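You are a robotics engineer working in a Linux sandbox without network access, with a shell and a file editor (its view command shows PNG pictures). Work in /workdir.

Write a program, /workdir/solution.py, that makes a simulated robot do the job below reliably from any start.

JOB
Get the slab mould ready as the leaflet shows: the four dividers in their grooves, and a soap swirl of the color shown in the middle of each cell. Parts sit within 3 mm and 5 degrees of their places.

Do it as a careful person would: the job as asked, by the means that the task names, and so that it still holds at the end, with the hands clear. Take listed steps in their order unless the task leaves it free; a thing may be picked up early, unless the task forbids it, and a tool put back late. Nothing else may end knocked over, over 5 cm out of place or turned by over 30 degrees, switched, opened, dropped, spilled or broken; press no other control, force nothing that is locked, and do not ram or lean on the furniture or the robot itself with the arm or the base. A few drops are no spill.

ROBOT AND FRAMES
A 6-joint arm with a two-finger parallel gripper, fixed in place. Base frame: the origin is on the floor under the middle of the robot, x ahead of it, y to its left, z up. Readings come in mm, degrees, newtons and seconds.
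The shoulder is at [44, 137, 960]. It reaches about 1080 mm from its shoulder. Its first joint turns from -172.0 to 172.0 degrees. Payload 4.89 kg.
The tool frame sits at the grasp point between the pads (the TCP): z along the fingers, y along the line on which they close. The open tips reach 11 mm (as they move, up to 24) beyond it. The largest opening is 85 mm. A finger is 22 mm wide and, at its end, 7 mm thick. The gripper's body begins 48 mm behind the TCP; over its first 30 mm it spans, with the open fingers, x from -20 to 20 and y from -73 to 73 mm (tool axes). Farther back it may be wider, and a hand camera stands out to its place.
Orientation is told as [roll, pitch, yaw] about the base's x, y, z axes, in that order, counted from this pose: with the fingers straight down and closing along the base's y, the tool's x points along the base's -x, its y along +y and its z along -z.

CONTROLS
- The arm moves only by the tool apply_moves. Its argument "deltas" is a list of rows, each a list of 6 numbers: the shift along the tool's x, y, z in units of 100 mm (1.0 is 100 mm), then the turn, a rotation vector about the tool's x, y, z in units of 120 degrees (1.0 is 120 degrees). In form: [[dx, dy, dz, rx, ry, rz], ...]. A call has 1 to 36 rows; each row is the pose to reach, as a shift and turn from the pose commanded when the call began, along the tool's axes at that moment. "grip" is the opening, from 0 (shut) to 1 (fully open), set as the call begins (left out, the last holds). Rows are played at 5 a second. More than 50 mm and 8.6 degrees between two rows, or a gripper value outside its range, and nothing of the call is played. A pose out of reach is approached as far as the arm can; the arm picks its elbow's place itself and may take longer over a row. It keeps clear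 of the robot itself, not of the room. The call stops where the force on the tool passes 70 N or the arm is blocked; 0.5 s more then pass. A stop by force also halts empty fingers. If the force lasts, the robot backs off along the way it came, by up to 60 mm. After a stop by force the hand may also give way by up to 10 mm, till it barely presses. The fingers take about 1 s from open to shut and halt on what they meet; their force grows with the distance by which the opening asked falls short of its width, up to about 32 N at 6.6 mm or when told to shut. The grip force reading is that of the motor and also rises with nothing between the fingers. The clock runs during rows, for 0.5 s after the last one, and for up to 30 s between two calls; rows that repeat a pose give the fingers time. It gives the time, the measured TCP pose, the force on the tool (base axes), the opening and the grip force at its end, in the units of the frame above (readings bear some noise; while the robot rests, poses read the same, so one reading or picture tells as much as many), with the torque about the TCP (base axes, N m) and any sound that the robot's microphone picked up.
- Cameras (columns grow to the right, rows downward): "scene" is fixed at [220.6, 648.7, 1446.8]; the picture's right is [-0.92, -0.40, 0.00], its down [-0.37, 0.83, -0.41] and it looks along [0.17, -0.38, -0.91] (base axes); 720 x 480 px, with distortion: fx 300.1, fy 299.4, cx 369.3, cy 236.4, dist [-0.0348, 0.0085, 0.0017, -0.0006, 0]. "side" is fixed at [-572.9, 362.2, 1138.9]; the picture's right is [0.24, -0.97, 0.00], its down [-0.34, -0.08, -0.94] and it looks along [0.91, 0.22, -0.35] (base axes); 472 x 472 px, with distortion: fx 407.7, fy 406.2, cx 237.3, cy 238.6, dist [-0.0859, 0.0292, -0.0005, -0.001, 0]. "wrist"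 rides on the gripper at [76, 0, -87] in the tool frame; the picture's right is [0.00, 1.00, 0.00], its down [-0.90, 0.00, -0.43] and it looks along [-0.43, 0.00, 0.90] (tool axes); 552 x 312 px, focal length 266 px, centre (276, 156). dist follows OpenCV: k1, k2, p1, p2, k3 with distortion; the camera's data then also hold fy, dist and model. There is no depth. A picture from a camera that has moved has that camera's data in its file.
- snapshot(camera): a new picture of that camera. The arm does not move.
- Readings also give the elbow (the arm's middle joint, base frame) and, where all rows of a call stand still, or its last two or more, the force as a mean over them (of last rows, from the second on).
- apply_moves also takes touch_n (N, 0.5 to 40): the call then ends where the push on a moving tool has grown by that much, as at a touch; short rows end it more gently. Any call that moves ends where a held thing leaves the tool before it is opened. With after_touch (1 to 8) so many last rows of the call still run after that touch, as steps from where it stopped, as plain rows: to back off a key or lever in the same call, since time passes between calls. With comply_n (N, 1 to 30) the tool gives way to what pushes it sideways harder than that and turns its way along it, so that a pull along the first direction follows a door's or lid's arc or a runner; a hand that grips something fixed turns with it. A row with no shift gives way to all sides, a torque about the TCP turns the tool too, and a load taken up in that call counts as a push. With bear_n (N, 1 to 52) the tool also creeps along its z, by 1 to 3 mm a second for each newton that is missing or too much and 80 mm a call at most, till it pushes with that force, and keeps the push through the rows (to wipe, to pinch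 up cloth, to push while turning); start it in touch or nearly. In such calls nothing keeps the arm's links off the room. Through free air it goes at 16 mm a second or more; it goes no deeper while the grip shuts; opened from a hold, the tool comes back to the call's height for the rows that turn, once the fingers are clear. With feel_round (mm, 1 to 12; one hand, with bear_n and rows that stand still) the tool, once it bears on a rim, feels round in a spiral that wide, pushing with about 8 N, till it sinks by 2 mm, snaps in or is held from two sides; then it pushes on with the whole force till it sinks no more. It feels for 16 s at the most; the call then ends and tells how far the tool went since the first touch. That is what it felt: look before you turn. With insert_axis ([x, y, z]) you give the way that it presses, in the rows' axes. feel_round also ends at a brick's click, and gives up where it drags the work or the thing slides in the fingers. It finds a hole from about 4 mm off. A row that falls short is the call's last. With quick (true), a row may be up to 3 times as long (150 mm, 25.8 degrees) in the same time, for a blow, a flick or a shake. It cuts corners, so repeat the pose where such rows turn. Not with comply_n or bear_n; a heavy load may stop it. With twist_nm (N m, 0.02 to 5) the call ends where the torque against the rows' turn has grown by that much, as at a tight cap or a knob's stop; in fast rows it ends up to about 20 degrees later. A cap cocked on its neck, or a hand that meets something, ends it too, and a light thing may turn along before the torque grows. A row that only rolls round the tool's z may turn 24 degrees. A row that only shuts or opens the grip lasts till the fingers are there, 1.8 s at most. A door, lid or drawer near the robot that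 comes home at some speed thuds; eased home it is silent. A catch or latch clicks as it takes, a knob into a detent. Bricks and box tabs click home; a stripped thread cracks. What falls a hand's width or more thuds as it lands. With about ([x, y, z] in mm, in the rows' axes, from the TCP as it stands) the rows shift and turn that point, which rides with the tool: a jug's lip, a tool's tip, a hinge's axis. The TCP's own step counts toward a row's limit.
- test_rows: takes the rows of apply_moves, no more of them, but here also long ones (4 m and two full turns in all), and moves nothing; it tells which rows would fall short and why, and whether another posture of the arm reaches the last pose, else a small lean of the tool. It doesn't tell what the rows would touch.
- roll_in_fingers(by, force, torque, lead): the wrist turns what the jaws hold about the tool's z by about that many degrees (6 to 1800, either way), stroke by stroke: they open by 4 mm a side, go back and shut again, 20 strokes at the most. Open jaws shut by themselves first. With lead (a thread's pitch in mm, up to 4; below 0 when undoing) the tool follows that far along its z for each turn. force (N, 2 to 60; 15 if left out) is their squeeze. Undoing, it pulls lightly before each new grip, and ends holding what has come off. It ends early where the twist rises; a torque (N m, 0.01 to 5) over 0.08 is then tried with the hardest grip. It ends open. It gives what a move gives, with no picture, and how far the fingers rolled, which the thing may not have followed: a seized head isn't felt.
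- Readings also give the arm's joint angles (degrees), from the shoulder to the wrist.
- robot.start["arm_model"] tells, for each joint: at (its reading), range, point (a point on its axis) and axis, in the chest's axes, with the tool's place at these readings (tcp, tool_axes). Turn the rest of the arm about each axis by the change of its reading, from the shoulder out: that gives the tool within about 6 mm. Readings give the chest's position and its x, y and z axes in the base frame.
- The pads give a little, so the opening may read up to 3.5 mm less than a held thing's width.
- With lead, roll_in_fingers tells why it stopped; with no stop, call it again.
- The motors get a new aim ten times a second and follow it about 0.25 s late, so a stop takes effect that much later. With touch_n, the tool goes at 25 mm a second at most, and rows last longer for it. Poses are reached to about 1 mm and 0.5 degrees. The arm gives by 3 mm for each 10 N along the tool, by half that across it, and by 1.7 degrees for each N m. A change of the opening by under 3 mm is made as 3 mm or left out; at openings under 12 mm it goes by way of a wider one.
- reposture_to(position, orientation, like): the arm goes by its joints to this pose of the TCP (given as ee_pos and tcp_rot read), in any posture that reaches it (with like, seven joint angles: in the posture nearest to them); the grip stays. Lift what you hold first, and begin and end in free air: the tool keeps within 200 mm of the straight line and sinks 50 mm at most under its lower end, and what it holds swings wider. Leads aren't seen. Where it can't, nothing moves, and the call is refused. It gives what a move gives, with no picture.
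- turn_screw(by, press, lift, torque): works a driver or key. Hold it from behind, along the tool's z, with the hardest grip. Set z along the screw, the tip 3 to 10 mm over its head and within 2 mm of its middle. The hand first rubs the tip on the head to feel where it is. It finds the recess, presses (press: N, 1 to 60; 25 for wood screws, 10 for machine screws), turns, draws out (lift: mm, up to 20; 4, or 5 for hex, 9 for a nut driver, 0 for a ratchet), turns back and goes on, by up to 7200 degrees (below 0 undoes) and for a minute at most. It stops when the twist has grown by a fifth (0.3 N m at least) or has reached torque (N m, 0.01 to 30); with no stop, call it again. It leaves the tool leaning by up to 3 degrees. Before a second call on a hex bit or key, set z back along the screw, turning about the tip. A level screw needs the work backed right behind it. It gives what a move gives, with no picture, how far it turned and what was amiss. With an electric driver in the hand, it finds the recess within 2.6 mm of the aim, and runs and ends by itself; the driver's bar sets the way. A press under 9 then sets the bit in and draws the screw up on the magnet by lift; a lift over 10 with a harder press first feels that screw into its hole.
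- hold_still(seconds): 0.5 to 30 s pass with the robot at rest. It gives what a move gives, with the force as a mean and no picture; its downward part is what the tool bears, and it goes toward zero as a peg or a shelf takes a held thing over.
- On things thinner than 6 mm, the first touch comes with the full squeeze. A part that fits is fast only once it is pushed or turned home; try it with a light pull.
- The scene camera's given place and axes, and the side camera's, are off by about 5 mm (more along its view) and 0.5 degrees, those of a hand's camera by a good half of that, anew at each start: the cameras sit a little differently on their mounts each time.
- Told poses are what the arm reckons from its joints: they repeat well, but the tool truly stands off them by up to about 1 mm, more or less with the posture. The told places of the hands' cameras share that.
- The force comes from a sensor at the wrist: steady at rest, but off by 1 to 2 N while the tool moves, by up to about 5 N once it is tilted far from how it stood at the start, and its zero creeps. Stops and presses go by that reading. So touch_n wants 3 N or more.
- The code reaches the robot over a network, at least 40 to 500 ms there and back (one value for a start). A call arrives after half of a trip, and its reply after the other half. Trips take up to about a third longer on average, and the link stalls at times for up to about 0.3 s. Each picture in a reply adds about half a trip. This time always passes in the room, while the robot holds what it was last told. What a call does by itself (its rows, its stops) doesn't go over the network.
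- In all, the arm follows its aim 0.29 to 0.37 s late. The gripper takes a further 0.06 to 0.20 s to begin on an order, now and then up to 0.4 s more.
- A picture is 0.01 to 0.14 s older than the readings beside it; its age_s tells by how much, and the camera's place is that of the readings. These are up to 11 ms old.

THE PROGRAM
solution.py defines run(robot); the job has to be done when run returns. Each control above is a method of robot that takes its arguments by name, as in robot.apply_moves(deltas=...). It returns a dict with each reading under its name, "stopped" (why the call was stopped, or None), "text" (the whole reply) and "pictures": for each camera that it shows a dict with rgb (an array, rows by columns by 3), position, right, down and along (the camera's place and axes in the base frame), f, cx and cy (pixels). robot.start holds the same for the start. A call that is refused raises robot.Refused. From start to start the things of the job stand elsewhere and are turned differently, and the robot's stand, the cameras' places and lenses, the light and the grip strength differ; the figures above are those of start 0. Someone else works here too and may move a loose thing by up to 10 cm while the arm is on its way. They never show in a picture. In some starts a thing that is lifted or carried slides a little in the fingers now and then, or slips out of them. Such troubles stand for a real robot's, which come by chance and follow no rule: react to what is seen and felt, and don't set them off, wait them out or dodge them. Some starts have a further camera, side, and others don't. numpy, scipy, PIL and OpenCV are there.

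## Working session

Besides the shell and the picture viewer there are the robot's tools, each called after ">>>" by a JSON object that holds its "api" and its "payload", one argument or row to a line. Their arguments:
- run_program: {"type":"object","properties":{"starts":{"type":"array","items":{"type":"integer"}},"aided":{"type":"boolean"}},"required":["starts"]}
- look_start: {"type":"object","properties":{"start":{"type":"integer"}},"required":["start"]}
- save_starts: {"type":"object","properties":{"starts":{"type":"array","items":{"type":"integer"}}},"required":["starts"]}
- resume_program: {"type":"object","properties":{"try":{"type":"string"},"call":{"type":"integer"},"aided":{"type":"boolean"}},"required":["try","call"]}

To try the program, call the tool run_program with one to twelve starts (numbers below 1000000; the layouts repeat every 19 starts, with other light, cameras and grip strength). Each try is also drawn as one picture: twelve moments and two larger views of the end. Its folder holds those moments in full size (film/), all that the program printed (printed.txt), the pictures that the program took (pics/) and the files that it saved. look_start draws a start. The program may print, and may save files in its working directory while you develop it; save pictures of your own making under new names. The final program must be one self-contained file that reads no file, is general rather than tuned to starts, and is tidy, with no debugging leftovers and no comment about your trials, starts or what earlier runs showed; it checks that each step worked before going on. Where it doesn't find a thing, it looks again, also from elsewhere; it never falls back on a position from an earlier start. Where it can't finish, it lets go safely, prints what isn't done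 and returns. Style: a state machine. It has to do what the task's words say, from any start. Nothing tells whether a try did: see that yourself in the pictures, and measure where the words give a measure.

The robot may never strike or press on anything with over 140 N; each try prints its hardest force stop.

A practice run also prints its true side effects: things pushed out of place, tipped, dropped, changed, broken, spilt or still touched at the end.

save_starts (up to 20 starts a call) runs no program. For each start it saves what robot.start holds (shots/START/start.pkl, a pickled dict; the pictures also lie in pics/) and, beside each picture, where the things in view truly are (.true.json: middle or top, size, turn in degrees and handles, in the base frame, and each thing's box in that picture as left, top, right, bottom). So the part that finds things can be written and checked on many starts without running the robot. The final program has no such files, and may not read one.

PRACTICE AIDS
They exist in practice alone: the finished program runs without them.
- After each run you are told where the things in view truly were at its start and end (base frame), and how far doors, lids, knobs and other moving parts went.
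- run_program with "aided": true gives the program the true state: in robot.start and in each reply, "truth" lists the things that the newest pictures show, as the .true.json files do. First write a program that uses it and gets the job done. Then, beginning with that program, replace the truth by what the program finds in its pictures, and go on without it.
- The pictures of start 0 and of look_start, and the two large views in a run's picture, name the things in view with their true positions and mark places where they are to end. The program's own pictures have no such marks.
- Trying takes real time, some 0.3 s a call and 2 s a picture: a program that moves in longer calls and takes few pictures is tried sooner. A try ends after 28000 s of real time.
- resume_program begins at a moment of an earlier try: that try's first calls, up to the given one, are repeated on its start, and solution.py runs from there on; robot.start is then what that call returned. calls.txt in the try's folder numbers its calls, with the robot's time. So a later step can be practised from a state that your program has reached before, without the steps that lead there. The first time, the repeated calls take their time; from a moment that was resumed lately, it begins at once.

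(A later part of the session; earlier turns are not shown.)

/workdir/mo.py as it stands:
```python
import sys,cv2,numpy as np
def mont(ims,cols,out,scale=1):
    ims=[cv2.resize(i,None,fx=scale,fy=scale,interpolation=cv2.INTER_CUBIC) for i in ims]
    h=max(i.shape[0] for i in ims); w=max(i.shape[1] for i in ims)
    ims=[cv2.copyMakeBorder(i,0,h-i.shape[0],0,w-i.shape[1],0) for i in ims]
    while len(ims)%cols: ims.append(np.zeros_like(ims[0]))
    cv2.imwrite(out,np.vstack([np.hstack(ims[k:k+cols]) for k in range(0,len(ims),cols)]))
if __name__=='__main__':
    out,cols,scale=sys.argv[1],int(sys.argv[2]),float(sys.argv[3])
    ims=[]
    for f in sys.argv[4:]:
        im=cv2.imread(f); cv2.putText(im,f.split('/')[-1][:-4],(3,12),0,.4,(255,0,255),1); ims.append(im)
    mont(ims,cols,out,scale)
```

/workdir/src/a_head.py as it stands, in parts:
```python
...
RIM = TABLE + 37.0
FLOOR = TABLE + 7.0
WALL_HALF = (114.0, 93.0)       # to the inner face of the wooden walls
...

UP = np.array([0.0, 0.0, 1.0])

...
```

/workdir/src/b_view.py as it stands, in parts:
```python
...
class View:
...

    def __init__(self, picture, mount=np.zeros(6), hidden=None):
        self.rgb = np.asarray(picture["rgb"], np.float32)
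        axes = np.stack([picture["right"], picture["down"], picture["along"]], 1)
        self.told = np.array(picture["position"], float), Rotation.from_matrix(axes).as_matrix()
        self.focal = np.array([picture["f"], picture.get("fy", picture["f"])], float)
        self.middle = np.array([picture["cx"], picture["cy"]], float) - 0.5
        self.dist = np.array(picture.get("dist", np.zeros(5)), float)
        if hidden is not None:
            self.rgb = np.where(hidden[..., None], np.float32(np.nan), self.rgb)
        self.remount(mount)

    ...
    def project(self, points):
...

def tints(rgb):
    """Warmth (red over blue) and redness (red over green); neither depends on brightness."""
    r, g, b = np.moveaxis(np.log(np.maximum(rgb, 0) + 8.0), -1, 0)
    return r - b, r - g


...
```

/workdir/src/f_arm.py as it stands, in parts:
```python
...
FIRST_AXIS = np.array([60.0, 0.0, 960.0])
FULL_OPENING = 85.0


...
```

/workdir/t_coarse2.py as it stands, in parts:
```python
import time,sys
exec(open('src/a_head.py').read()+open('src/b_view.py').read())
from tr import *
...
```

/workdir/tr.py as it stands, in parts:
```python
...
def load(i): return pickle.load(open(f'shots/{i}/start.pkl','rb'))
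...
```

>>> {"api": "run_program", "payload": {
  "starts": [0],
  "aided": true
}}

```text
start 0: the program ran to its end; ended at 129 s after 93 calls; force stops 0; side effects: none; picture: runs/004_start0/film.png
truly, at the start (base frame, mm): slab mould middle [265.0, 642.0, 758.0], turned 13.0 degrees; long divider middle [-4.0, 547.0, 766.0], turned 80.0 degrees; short divider middle [-102.0, 565.0, 766.0], turned 80.0 degrees; long divider middle [46.0, 538.0, 766.0], turned 80.0 degrees; short divider middle [-53.0, 556.0, 766.0], turned 80.0 degrees; red soap swirl middle [501.0, 591.0, 757.0], turned -115.0 degrees; yellow soap swirl middle [512.0, 652.0, 757.0], turned -41.0 degrees; green soap swirl middle [562.0, 728.0, 757.0], turned -21.0 degrees; yellow soap swirl middle [593.0, 623.0, 757.0], turned 26.0 degrees; green soap swirl middle [627.0, 697.0, 757.0], turned 73.0 degrees; red soap swirl middle [560.0, 556.0, 757.0], turned 120.0 degrees; green soap swirl middle [684.0, 671.0, 757.0], turned 167.0 degrees; red soap swirl middle [621.0, 529.0, 757.0], turned -146.0 degrees; yellow soap swirl middle [657.0, 600.0, 757.0], turned -99.0 degrees
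truly, at the end (base frame, mm): slab mould middle [265.0, 642.0, 758.0], turned 13.0 degrees; long divider middle [258.0, 671.0, 771.0], turned 13.0 degrees; short divider middle [301.0, 650.0, 771.0], turned 104.0 degrees; long divider middle [272.0, 612.0, 771.0], turned 13.0 degrees; short divider middle [229.0, 633.0, 771.0], turned 103.0 degrees; red soap swirl middle [501.0, 591.0, 757.0], turned -115.0 degrees; yellow soap swirl middle [512.0, 652.0, 757.0], turned -41.0 degrees; green soap swirl middle [562.0, 728.0, 757.0], turned -21.0 degrees; yellow soap swirl middle [593.0, 623.0, 757.0], turned 26.0 degrees; green soap swirl middle [627.0, 697.0, 757.0], turned 73.0 degrees; red soap swirl middle [560.0, 556.0, 757.0], turned 120.0 degrees; green soap swirl middle [684.0, 671.0, 757.0], turned 167.0 degrees; red soap swirl middle [621.0, 529.0, 757.0], turned -146.0 degrees; yellow soap swirl middle [657.0, 600.0, 757.0], turned -99.0 degrees; divider board middle [-28.0, 551.0, 749.0], turned -10.0 degrees; slab mould leaflet middle [270.0, 951.0, 873.0], turned -9.0 degrees
31.6, 90.0, -40.3]
elbow: [167.0, 227.8, 1303.0]
joints allow a turn about the tool's z of: [210.0, -130.0]
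chest position: [-0.1, -0.0, 959.9]
chest axes: [[1.0, 0.0, 0.0], [0.0, 1.0, 0.0], [0.0, 0.0, 1.0]]
stopped in row 13: the force on the tool changed by as much as was asked; the commanded pose now lies on the row's line, as far along as the tool got
[{'name': 'slab mould', 'centre': [265.0, 642.0, 758.0], 'size': [246.0, 204.0, 37.0], 'yaw': 13.0, 'tilt': 0, 'foot_top_z': [740.0, 777.0]}, {'name': 'long divider', 'centre': [258.0, 671.0, 771.0], 'size': [226.0, 4.0, 40.0], 'yaw': 13.0, 'tilt': 0, 'foot_top_z': [751.0, 791.0]}, {'name': 'short divider', 'centre': [301.0, 650.0, 771.0], 'size': [184.0, 4.0, 40.0], 'yaw': 104.0, 'tilt': 0, 'foot_top_z': [751.0, 791.0]}, {'name': 'long divider', 'centre': [272.0, 612.0, 771.0], 'size': [226.0, 4.0, 40.0], 'yaw': 13.0, 'tilt': 0, 'foot_top_z': [751.0, 791.0]}, {'name': 'short divider', 'centre': [229.0, 633.0, 771.0], 'size': [184.0, 4.0, 40.0], 'yaw': 103.0, 'tilt': 0, 'foot_top_z': [751.0, 791.0]}, {'name': 'divider board', 'centre': [-28.0, 551.0, 749.0], 'size': [220.0, 260.0, 18.0], 'yaw': -10.0, 'tilt': 0, 'foot_top_z': [740.0, 758.0]}, {'name': 'slab mould leaflet', 'centre': [270.0, 951.0, 873.0], 'size': [420.0, 193.0, 265.0], 'yaw': -9.0, 'tilt': 0, 'foot_top_z': [740.0, 1005.0]}]
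open cmd [229.1 633.1 798.1] ee [229.1, 633.1, 798.1] [0.3, 0.3, 103.5] F [0.3, 0.4, -0.1] [-0.05, 0.04, 0.0] 18.0 0.1 None 127.8
[{'name': 'slab mould', 'centre': [265.0, 642.0, 758.0], 'size': [246.0, 204.0, 37.0], 'yaw': 13.0, 'tilt': 0, 'foot_top_z': [740.0, 777.0]}, {'name': 'long divider', 'centre': [258.0, 671.0, 771.0], 'size': [226.0, 4.0, 40.0], 'yaw': 13.0, 'tilt': 0, 'foot_top_z': [751.0, 791.0]}, {'name': 'short divider', 'centre': [301.0, 650.0, 771.0], 'size': [184.0, 4.0, 40.0], 'yaw': 104.0, 'tilt': 0, 'foot_top_z': [751.0, 791.0]}, {'name': 'long divider', 'centre': [272.0, 612.0, 771.0], 'size': [226.0, 4.0, 40.0], 'yaw': 13.0, 'tilt': 0, 'foot_top_z': [751.0, 791.0]}, {'name': 'short divider', 'centre': [229.0, 633.0, 771.0], 'size': [184.0, 4.0, 40.0], 'yaw': 103.0, 'tilt': 0, 'foot_top_z': [751.0, 791.0]}, {'name': 'divider board', 'centre': [-28.0, 551.0, 749.0], 'size': [220.0, 260.0, 18.0], 'yaw': -10.0, 'tilt': 0, 'foot_top_z': [740.0, 758.0]}, {'name': 'slab mould leaflet', 'centre': [270.0, 951.0, 873.0], 'size': [420.0, 193.0, 265.0], 'yaw': -9.0, 'tilt': 0, 'foot_top_z': [740.0, 1005.0]}]
```

```bash
cd /workdir; grep -E '^(cal|mount|grip |over|down|shut|lifted|hover|fit|low|enter|seat|open|\[ ?[0-9])' runs/004_start0/printed.txt | cut -c1-200; ls runs/004_start0/pics/*wrist.png | wc -l; python3 mo.py v/a.png 3 1 $(ls runs/004_start0/pics/*wrist.png | sed -n '8,20p;28,34p;41p')
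```

```text
cal cmd [ 269.5   622.51 1000.  ] ee [269.4, 622.4, 999.4] [-0.1, 0.2, 102.9] F [0.4, -0.4, -0.1] [0.06, 0.05, -0.01] 85.2 0.1 None 3.5
[261.02 642.04 776.41  13.12] 292
cal cmd [276.25 593.28 890.  ] ee [276.3, 593.1, 889.8] [-0.1, 0.1, 102.8] F [-0.7, 0.1, 0.1] [0.0, -0.12, 0.01] 85.2 0.0 None 5.2
[261.4  641.92 776.54  13.09] 242
cal cmd [313.72 653.25 890.  ] ee [313.7, 653.6, 890.2] [0.1, 0.1, -167.2] F [-0.5, -0.6, 0.4] [0.08, -0.08, 0.0] 85.2 0.0 None 8.7
[264.47 638.   776.4   13.06] 254
cal cmd [295.73 597.78 980.  ] ee [295.5, 597.3, 979.9] [0.1, 0.2, -167.2] F [0.7, 0.8, -0.2] [-0.11, 0.08, -0.01] 85.2 0.1 None 10.4
[264.68 637.81 776.27  13.08] 296
cal cmd [234.27 686.22 980.  ] ee [234.5, 686.1, 979.9] [-0.2, -0.1, 13.1] F [-0.4, -0.9, -0.7] [0.14, -0.09, -0.01] 85.2 0.1 None 16.1
[265.13 645.32 776.43  13.09] 295
cal cmd [216.28 630.75 890.  ] ee [216.4, 631.0, 890.2] [-0.2, -0.1, 13.1] F [-0.5, -0.1, 0.1] [0.02, -0.06, 0.0] 85.2 0.2 None 17.7
[264.8  644.84 776.72  13.12] 256
mount [-4.02  0.24 -1.01  0.21  0.14 -0.39] [264.84 641.5  777.    13.52] 0.11223748287042612
grip cmd [269.52 622.05 830.  ] ee [269.3, 621.8, 830.3] [0.1, 0.2, 103.2] F [-0.6, -0.2, -0.1] [0.01, -0.08, 0.01] 85.2 0.1 None 23.2
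grip cmd [269.52 622.05 830.  ] ee [269.2, 621.8, 829.8] [0.1, 0.2, 103.7] F [-0.9, -0.8, 0.0] [0.1, -0.13, 0.0] 60.4 0.1 None 25.6
grip cmd [269.52 622.05 830.  ] ee [269.8, 622.2, 829.8] [0.1, 0.2, 103.7] F [-0.8, -0.1, -0.1] [0.01, -0.12, 0.0] 45.2 0.0 None 28.1
grip cmd [269.52 622.05 830.  ] ee [269.8, 622.2, 829.8] [0.1, 0.2, 103.7] F [-0.8, -0.3, -0.1] [0.04, -0.1, 0.0] 30.4 0.1 None 30.5
grip cmd [269.52 622.05 830.  ] ee [269.8, 622.2, 829.8] [0.1, 0.2, 103.7] F [-0.7, -0.3, -0.1] [0.04, -0.1, 0.0] 16.3 0.1 None 33.0
grip cmd [269.52 622.05 830.  ] ee [269.8, 622.2, 829.8] [0.1, 0.2, 103.7] F [-0.8, -0.1, -0.2] [0.01, -0.11, 0.0] 0.0 22.8 None 35.4
over cmd [ -9.21 517.46 890.  ] ee [-8.8, 517.1, 890.1] [-0.1, -0.3, 80.1] F [0.1, -0.5, -0.1] [0.08, 0.01, -0.01] 60.0 0.0 None 38.4
down cmd [ -4. 547. 792.] ee [-3.6, 547.1, 791.9] [-0.1, -0.2, 80.1] F [0.2, 0.1, 0.2] [-0.02, 0.02, -0.01] 21.9 0.1 None 40.1
shut cmd [ -4. 547. 792.] ee [-3.7, 547.1, 791.9] [-0.1, -0.2, 80.1] F [0.0, 0.0, 0.4] [0.0, -0.03, -0.02] 4.1 28.4 None 42.6
lifted cmd [ -4. 547. 852.] ee [-3.5, 546.9, 851.5] [-0.1, -0.2, 80.1] F [-1.1, 0.0, -1.1] [0.02, -0.16, -0.02] 4.1 28.2 None 44.1
hover cmd [257.83 670.67 880.  ] ee [257.9, 670.4, 879.7] [0.0, -0.2, 13.5] F [-1.2, -0.6, -0.5] [0.08, -0.18, -0.01] 4.1 27.9 None 47.1
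fit [264.49 641.42 776.8   13.54] 190
low cmd [257.47 670.59 827.  ] ee [257.5, 670.7, 826.9] [0.0, -0.1, 13.5] F [-0.7, 0.0, -0.7] [0.0, -0.12, 0.0] 4.1 28.0 None 48.6
fit None None
enter cmd [257.47 670.59 817.  ] ee [257.6, 670.8, 816.9] [0.0, -0.1, 13.4] F [-0.8, 0.5, -0.6] [-0.02, -0.08, -0.04] 4.1 28.3 None 51.7
seat cmd [257.7 670.9 796.9] ee [257.7, 670.9, 796.9] [0.0, -0.2, 13.5] F [-0.5, 0.2, 1.2] [0.02, -0.17, 0.02] 4.1 27.8 stopped in row 13: the force on the tool changed by as much as was asked; the co
open cmd [257.7 670.9 796.9] ee [257.7, 670.9, 796.9] [0.0, -0.2, 13.5] F [-0.4, -0.2, 0.8] [0.03, -0.06, 0.01] 18.0 0.0 None 57.2
over cmd [ 40.79 508.46 890.  ] ee [41.0, 508.3, 890.8] [0.1, 0.1, 79.9] F [-0.2, 0.0, -0.5] [0.01, -0.03, -0.03] 60.0 0.1 None 61.9
down cmd [ 46. 538. 792.] ee [45.6, 537.4, 792.8] [0.1, 0.2, 79.8] F [-0.8, -0.8, 0.1] [0.11, -0.13, 0.01] 21.9 0.0 None 63.5
shut cmd [ 46. 538. 792.] ee [45.6, 537.4, 792.7] [0.1, 0.2, 79.8] F [-0.8, -0.8, 0.1] [0.12, -0.15, -0.02] 4.1 28.0 None 66.0
lifted cmd [ 46. 538. 852.] ee [45.9, 537.5, 852.7] [0.1, 0.2, 79.8] F [0.1, -0.1, -1.5] [0.01, 0.0, -0.01] 4.1 28.1 None 67.5
hover cmd [271.52 612.26 880.  ] ee [271.9, 612.1, 879.9] [0.2, 0.4, 13.5] F [-1.0, -0.2, -0.4] [0.03, -0.15, -0.01] 4.1 28.2 None 70.5
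fit None None
low cmd [271.52 612.26 827.  ] ee [271.5, 612.2, 826.9] [0.1, 0.1, 13.6] F [0.3, -0.2, -0.6] [0.03, 0.04, -0.01] 4.1 27.5 None 72.0
fit None None
enter cmd [271.52 612.26 817.  ] ee [271.7, 612.5, 817.1] [0.1, 0.1, 13.6] F [-0.1, 0.5, 0.1] [-0.03, -0.01, -0.03] 4.1 28.4 None 75.1
seat cmd [271.3 612.1 797.8] ee [271.3, 612.1, 797.8] [0.1, 0.2, 13.5] F [-0.3, 0.4, 0.8] [0.05, -0.02, -0.09] 4.1 28.0 stopped in row 13: the force on the tool changed by as much as was asked; the co
open cmd [271.3 612.1 797.8] ee [271.3, 612.1, 797.9] [0.2, 0.2, 13.5] F [-0.4, -0.3, 0.1] [0.03, -0.08, -0.01] 18.0 0.0 None 80.5
over cmd [-107.21  535.46  890.  ] ee [-107.6, 534.7, 889.6] [-0.2, -0.1, 80.1] F [-0.4, -0.5, -0.4] [0.08, -0.05, -0.02] 60.4 0.1 None 85.3
down cmd [-102.  565.  792.] ee [-101.6, 564.6, 791.6] [-0.1, 0.0, 80.1] F [-0.8, -0.2, -0.8] [0.02, -0.12, 0.0] 21.6 0.1 None 86.9
shut cmd [-102.  565.  792.] ee [-101.6, 564.6, 791.6] [-0.1, -0.1, 80.0] F [-1.4, 0.0, -0.6] [0.01, -0.11, -0.05] 4.1 28.4 None 89.5
lifted cmd [-102.  565.  852.] ee [-101.5, 564.6, 852.0] [-0.1, 0.0, 80.1] F [0.2, -0.2, -0.6] [0.03, 0.03, -0.02] 4.1 27.9 None 90.9
hover cmd [300.47 650.08 880.  ] ee [300.3, 650.2, 879.4] [-0.2, 0.1, 103.7] F [-0.6, -0.1, -1.1] [0.01, -0.1, -0.01] 4.1 27.6 None 94.3
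fit [264.92 640.93 777.04  13.55] 208
low cmd [300.89 649.61 827.  ] ee [300.8, 649.4, 826.9] [-0.2, 0.1, 103.7] F [0.2, 0.0, -0.1] [0.01, 0.01, -0.01] 4.1 27.8 None 95.8
fit [264.78 641.03 776.86  13.55] 112
enter cmd [300.89 649.61 817.  ] ee [300.9, 649.6, 816.8] [-0.2, 0.1, 103.6] F [-0.4, 0.2, -0.7] [-0.03, 0.01, -0.04] 4.1 28.4 None 98.9
seat cmd [300.7 649.7 796.9] ee [300.7, 649.7, 796.9] [-0.2, -0.1, 103.7] F [0.1, 0.6, -0.4] [-0.02, 0.01, -0.03] 4.1 27.6 stopped in row 13: the force on the tool changed by as much as was asked; the
open cmd [300.7 649.7 796.9] ee [300.7, 649.7, 797.0] [-0.2, 0.0, 103.7] F [-0.2, 0.6, -0.7] [-0.07, -0.05, 0.01] 18.0 0.2 None 104.3
over cmd [-58.21 526.46 890.  ] ee [-57.6, 527.4, 891.4] [0.2, 0.3, 80.2] F [1.3, 0.1, 0.3] [0.0, 0.16, -0.03] 60.0 0.0 None 109.1
down cmd [-53. 556. 792.] ee [-52.2, 556.5, 793.1] [0.3, 0.3, 79.7] F [0.2, -0.1, -0.2] [0.01, 0.0, -0.01] 21.9 0.1 None 110.7
shut cmd [-53. 556. 792.] ee [-52.7, 556.2, 793.1] [0.3, 0.3, 80.1] F [0.3, -0.4, -0.4] [0.06, -0.01, -0.03] 4.1 28.2 None 113.3
lifted cmd [-53. 556. 852.] ee [-53.0, 556.3, 852.4] [0.3, 0.3, 80.2] F [-0.2, 0.1, -0.6] [0.01, -0.03, -0.03] 4.1 28.3 None 114.7
hover cmd [228.95 632.26 880.  ] ee [229.6, 632.5, 880.3] [0.3, 0.2, 103.6] F [-0.7, -0.2, -0.1] [0.01, -0.11, -0.02] 4.1 28.5 None 117.6
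fit [264.92 641.58 776.89  13.55] 208
low cmd [228.95 632.91 827.  ] ee [229.1, 633.1, 827.1] [0.3, 0.2, 103.5] F [-0.6, 0.3, -0.3] [-0.04, -0.09, 0.01] 4.1 28.1 None 119.1
fit [264.84 641.5  776.9   13.52] 120
enter cmd [228.95 632.91 817.  ] ee [229.1, 633.3, 817.0] [0.3, 0.2, 103.5] F [0.3, -0.2, -0.8] [0.04, 0.04, -0.01] 4.1 28.0 None 122.2
seat cmd [229.1 633.1 798.1] ee [229.1, 633.1, 798.1] [0.3, 0.3, 103.5] F [0.2, 0.5, 0.5] [-0.09, 0.0, -0.01] 4.1 28.0 stopped in row 13: the force on the tool changed by as much as was asked; the com
open cmd [229.1 633.1 798.1] ee [229.1, 633.1, 798.1] [0.3, 0.3, 103.5] F [0.3, 0.4, -0.1] [-0.05, 0.04, 0.0] 18.0 0.1 None 127.8
41
```

View /workdir/v/a.png

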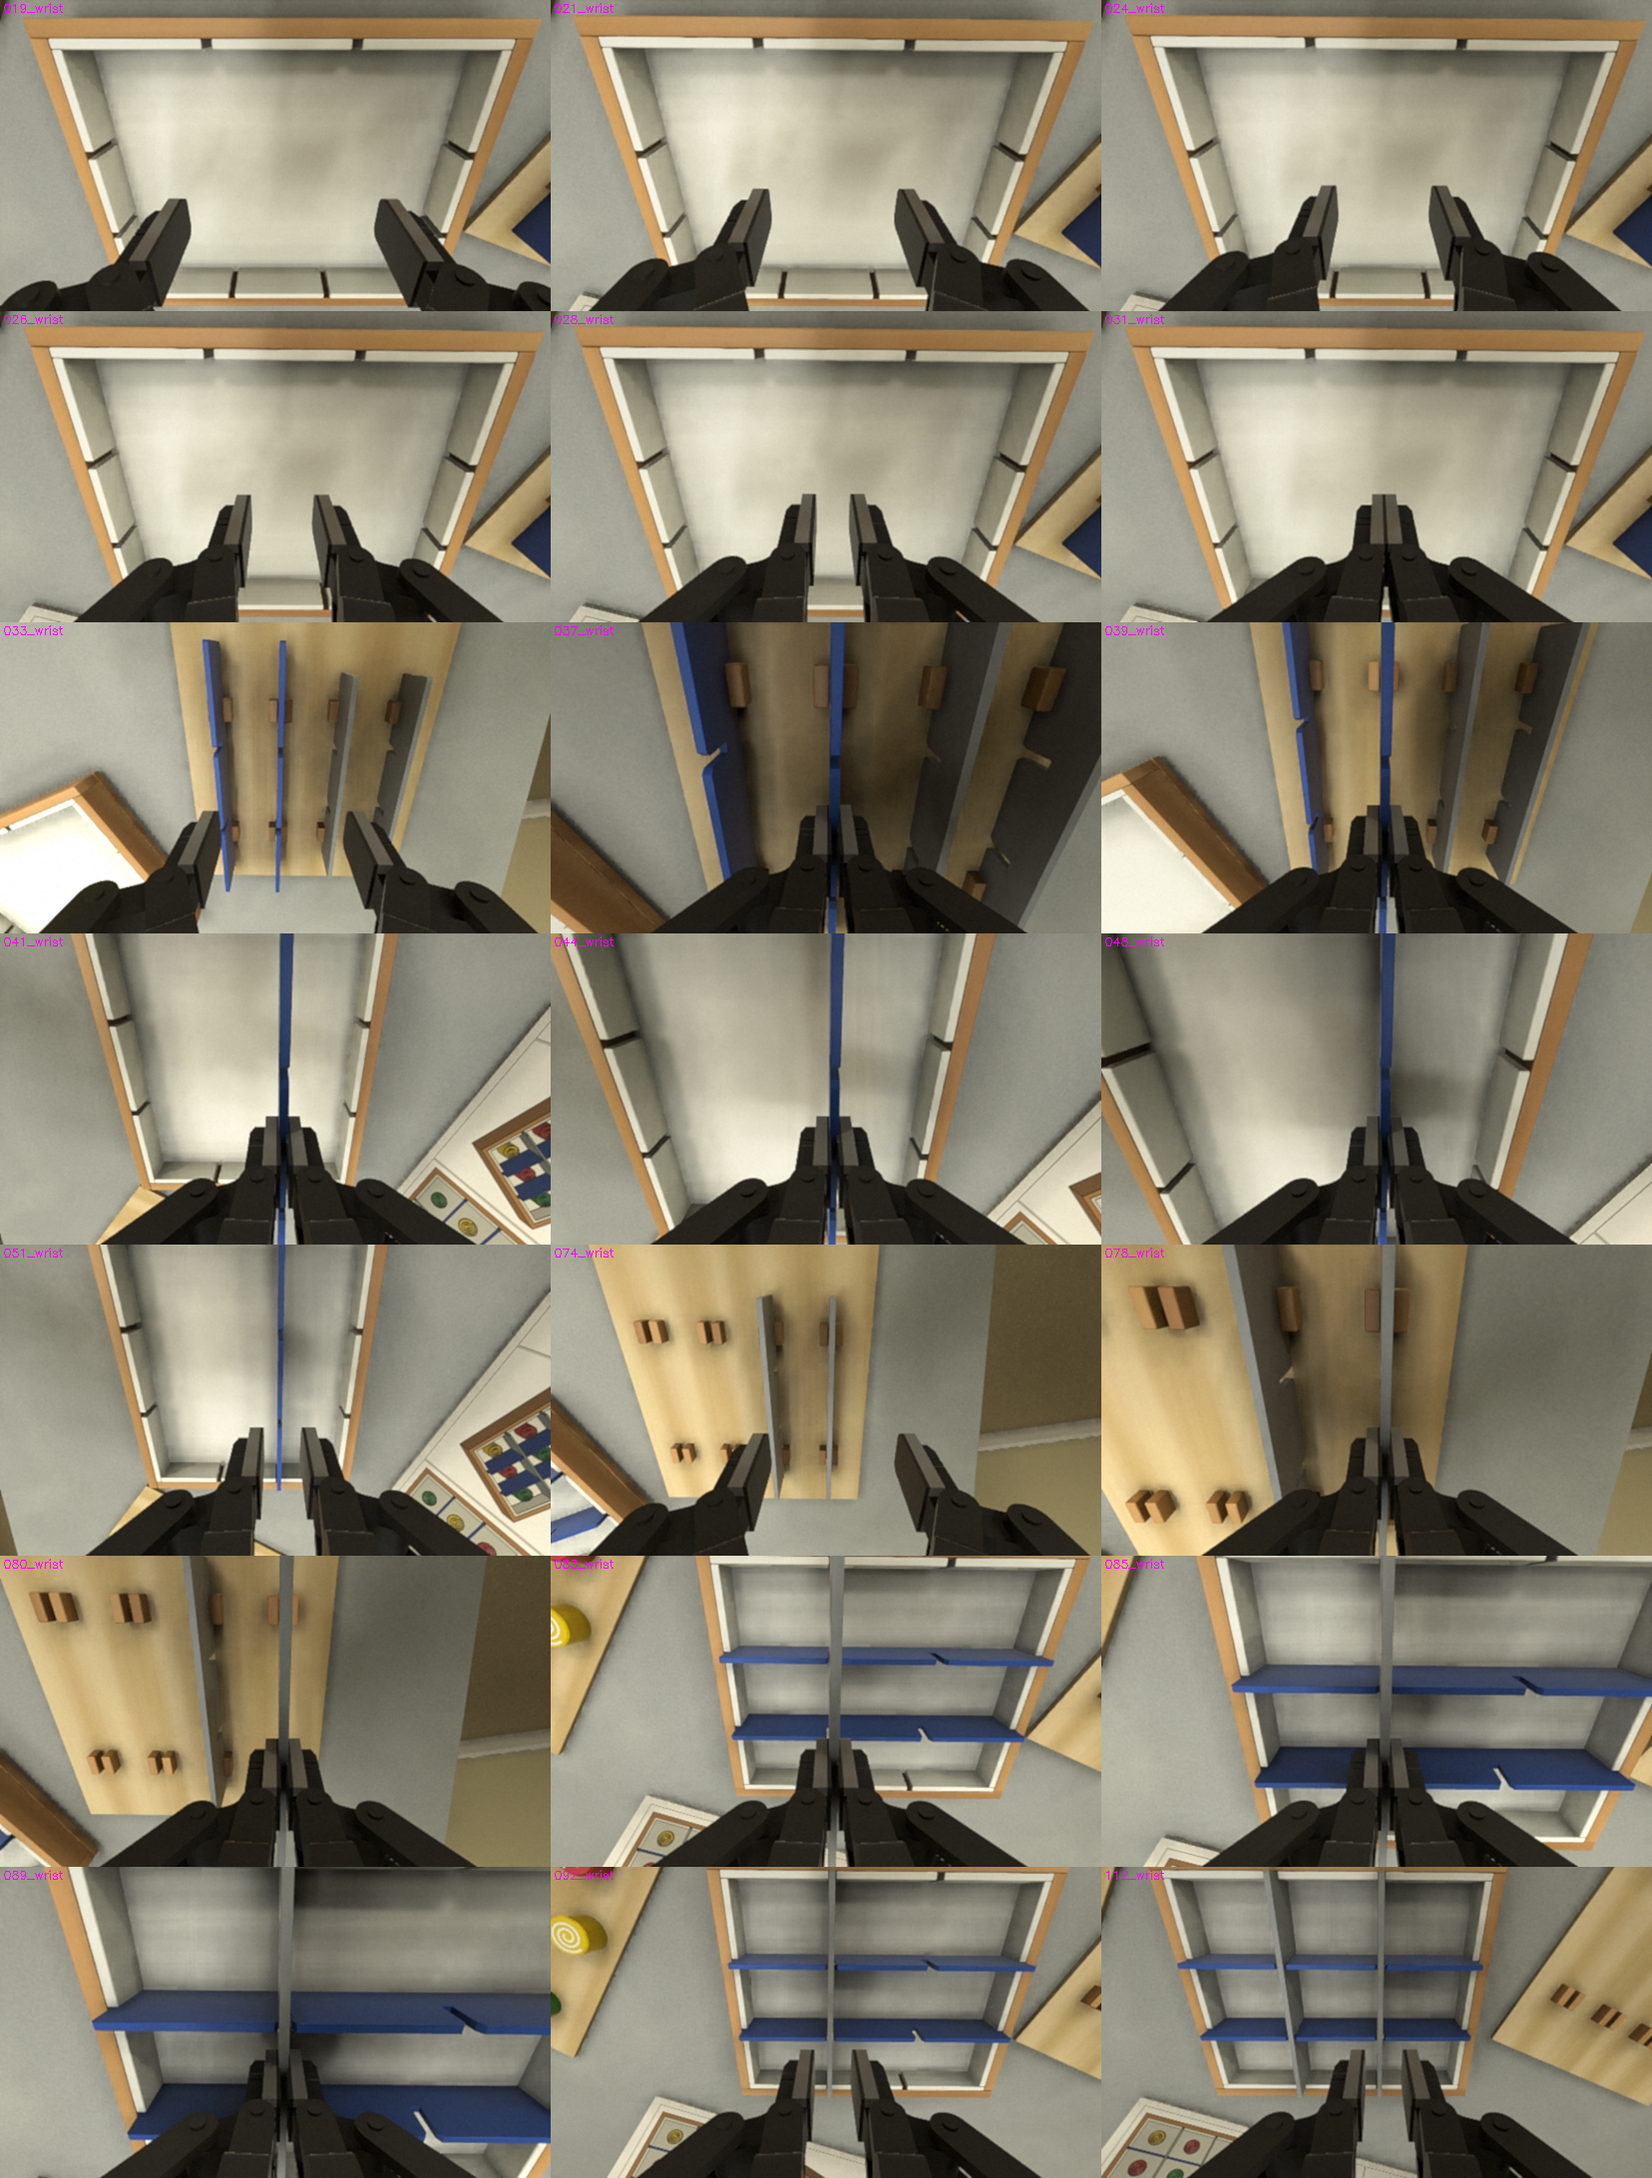

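```bash
cd /workdir; sed -i 's/^FLOOR = TABLE + 7.0/FLOOR = TABLE + 11.0/' src/a_head.py
python3 - <<'E'
s=open('src/b_view.py').read()
s=s.replace('''    def __init__(self, picture, mount=np.zeros(6), hidden=None):''','''    def __init__(self, picture, mount=np.zeros(6)):''')
s=s.replace('''        if hidden is not None:
            self.rgb = np.where(hidden[..., None], np.float32(np.nan), self.rgb)
''','')
s=s.replace('''def tints(rgb):''','''class HandView(View):
    """A picture from the wrist, with the fingers blanked out; tool is the TCP's (place, axes)."""

    CAMERA_PLACE = np.array([76.5, 0.0, -86.9])
    CAMERA_AXES = np.array([[0.0, -0.9028, -0.4301], [1.0, 0.0, 0.0], [0.0, -0.4301, 0.9028]])
    # Outline of a finger and its links in pixels from its tip, outward and down: shut and open.
    OUTLINE = np.array([[(0, 0), (14, 0), (31, 10), (38, 56), (52, 66), (92, 62), (220, 150),
                         (0, 150), (0, 40)],
                        [(0, 0), (21, 0), (51, 12), (76, 41), (99, 72), (150, 79), (245, 150),
                         (40, 150), (-3, 36)]], float)

    def __init__(self, picture, mount, opening, margin):
        super().__init__(picture, mount)
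        axes = self.told[1] @ self.CAMERA_AXES.T
        self.tool = self.told[0] - axes @ self.CAMERA_PLACE, axes
        share = np.clip(opening / FULL_OPENING, 0, 1)
        outline = (1 - share) * self.OUTLINE[0] + share * self.OUTLINE[1]
        hand = np.zeros(self.rgb.shape[:2], np.uint8)
        for side in (-1, 1):
            tip = self.project(self.from_tool([11.0, side * opening / 2, tip_depth(opening) - 2]))
            cv2.fillPoly(hand, [np.round(tip + outline * [side, 1]).astype(np.int32)], 1)
        self.rgb[cv2.dilate(hand, disc(margin)) > 0] = np.nan

    def from_tool(self, points):
        return np.asarray(points, float) @ self.tool[1].T + self.tool[0]

    def to_tool(self, points):
        return (np.asarray(points, float) - self.tool[0]) @ self.tool[1]


def tip_depth(opening):
    """How far the fingertips reach beyond the TCP."""
    return 24.0 - 13.0 * (opening / FULL_OPENING) ** 3


def disc(radius):
    return cv2.getStructuringElement(cv2.MORPH_ELLIPSE, (2 * radius + 1,) * 2)


def tints(rgb):''')
s=s.replace('self.rgb = np.asarray(picture["rgb"], np.float32)','self.rgb = np.array(picture["rgb"], np.float32)')
open('src/b_view.py','w').write(s)
s=open('src/f_arm.py').read(); s=s.replace('FULL_OPENING = 85.0\n',''); open('src/f_arm.py','w').write(s)
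s=open('src/a_head.py').read(); s=s.replace('UP = np.array','FULL_OPENING = 85.0\nUP = np.array'); open('src/a_head.py','w').write(s)
E
cat > dev.py <<'E'
import json,glob,time,sys,pickle
import warnings; warnings.filterwarnings('ignore')
for f in sorted(glob.glob('/workdir/src/[a-f]_*.py')): exec(compile(open(f).read(),f,'exec'))
from mo import mont
np.set_printoptions(precision=2,suppress=True,linewidth=170)
def pic(run,n,cam='wrist'):
    b=glob.glob(f'/workdir/runs/{run:03d}_*/pics/{n:03d}_{cam}.json')[0][:-5]
    p=json.load(open(b+'.json')); p['rgb']=cv2.imread(b+'.png')[...,::-1]; return p
def show(v): return np.nan_to_num(v if isinstance(v,np.ndarray) else v.rgb,nan=90)[...,::-1].clip(0,255).astype(np.uint8).copy()
E
python3 - <<'E'
from dev import *
M=np.array([-3.885,0.277,-0.846,0.199,0.086,-0.141])
ims=[]
for n,o in((19,85),(21,60),(24,45),(26,30),(28,16),(31,0)):
    p=pic(4,n); v=HandView(p,M,o,3); im=p['rgb'][...,::-1].copy(); im[np.isnan(v.rgb[...,0]),2]=160; ims.append(im[150:])
mont(ims,2,'v/a.png',1.6)
for r,n in((4,2),(4,19),(4,33),(4,37),(4,74),(4,83),(3,44),(3,27)):
    try: p=pic(r,n)
    except: continue
    w,red=tints(p['rgb'].astype(float)); m=(abs(w)<.25)&(p['rgb'].max(2)>90)&(p['rgb'].max(2)<235); print(r,n,np.median(w[m]),np.median(red[m]))
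E
```

```text
4 2 0.10536051565782678 0.006042314455963371
4 19 0.1321717731084826 0.017544309650909362
4 33 0.1029479692524422 0.005115100666770012
4 37 0.09601465323958891 0.0
4 74 0.11778303565638382 0.006920442844573493
4 83 0.09867152750702957 0.006079046076381545
3 44 0.10462495107887193 0.005865119452398204
3 27 0.11359717772370548 0.012270092591815107
```

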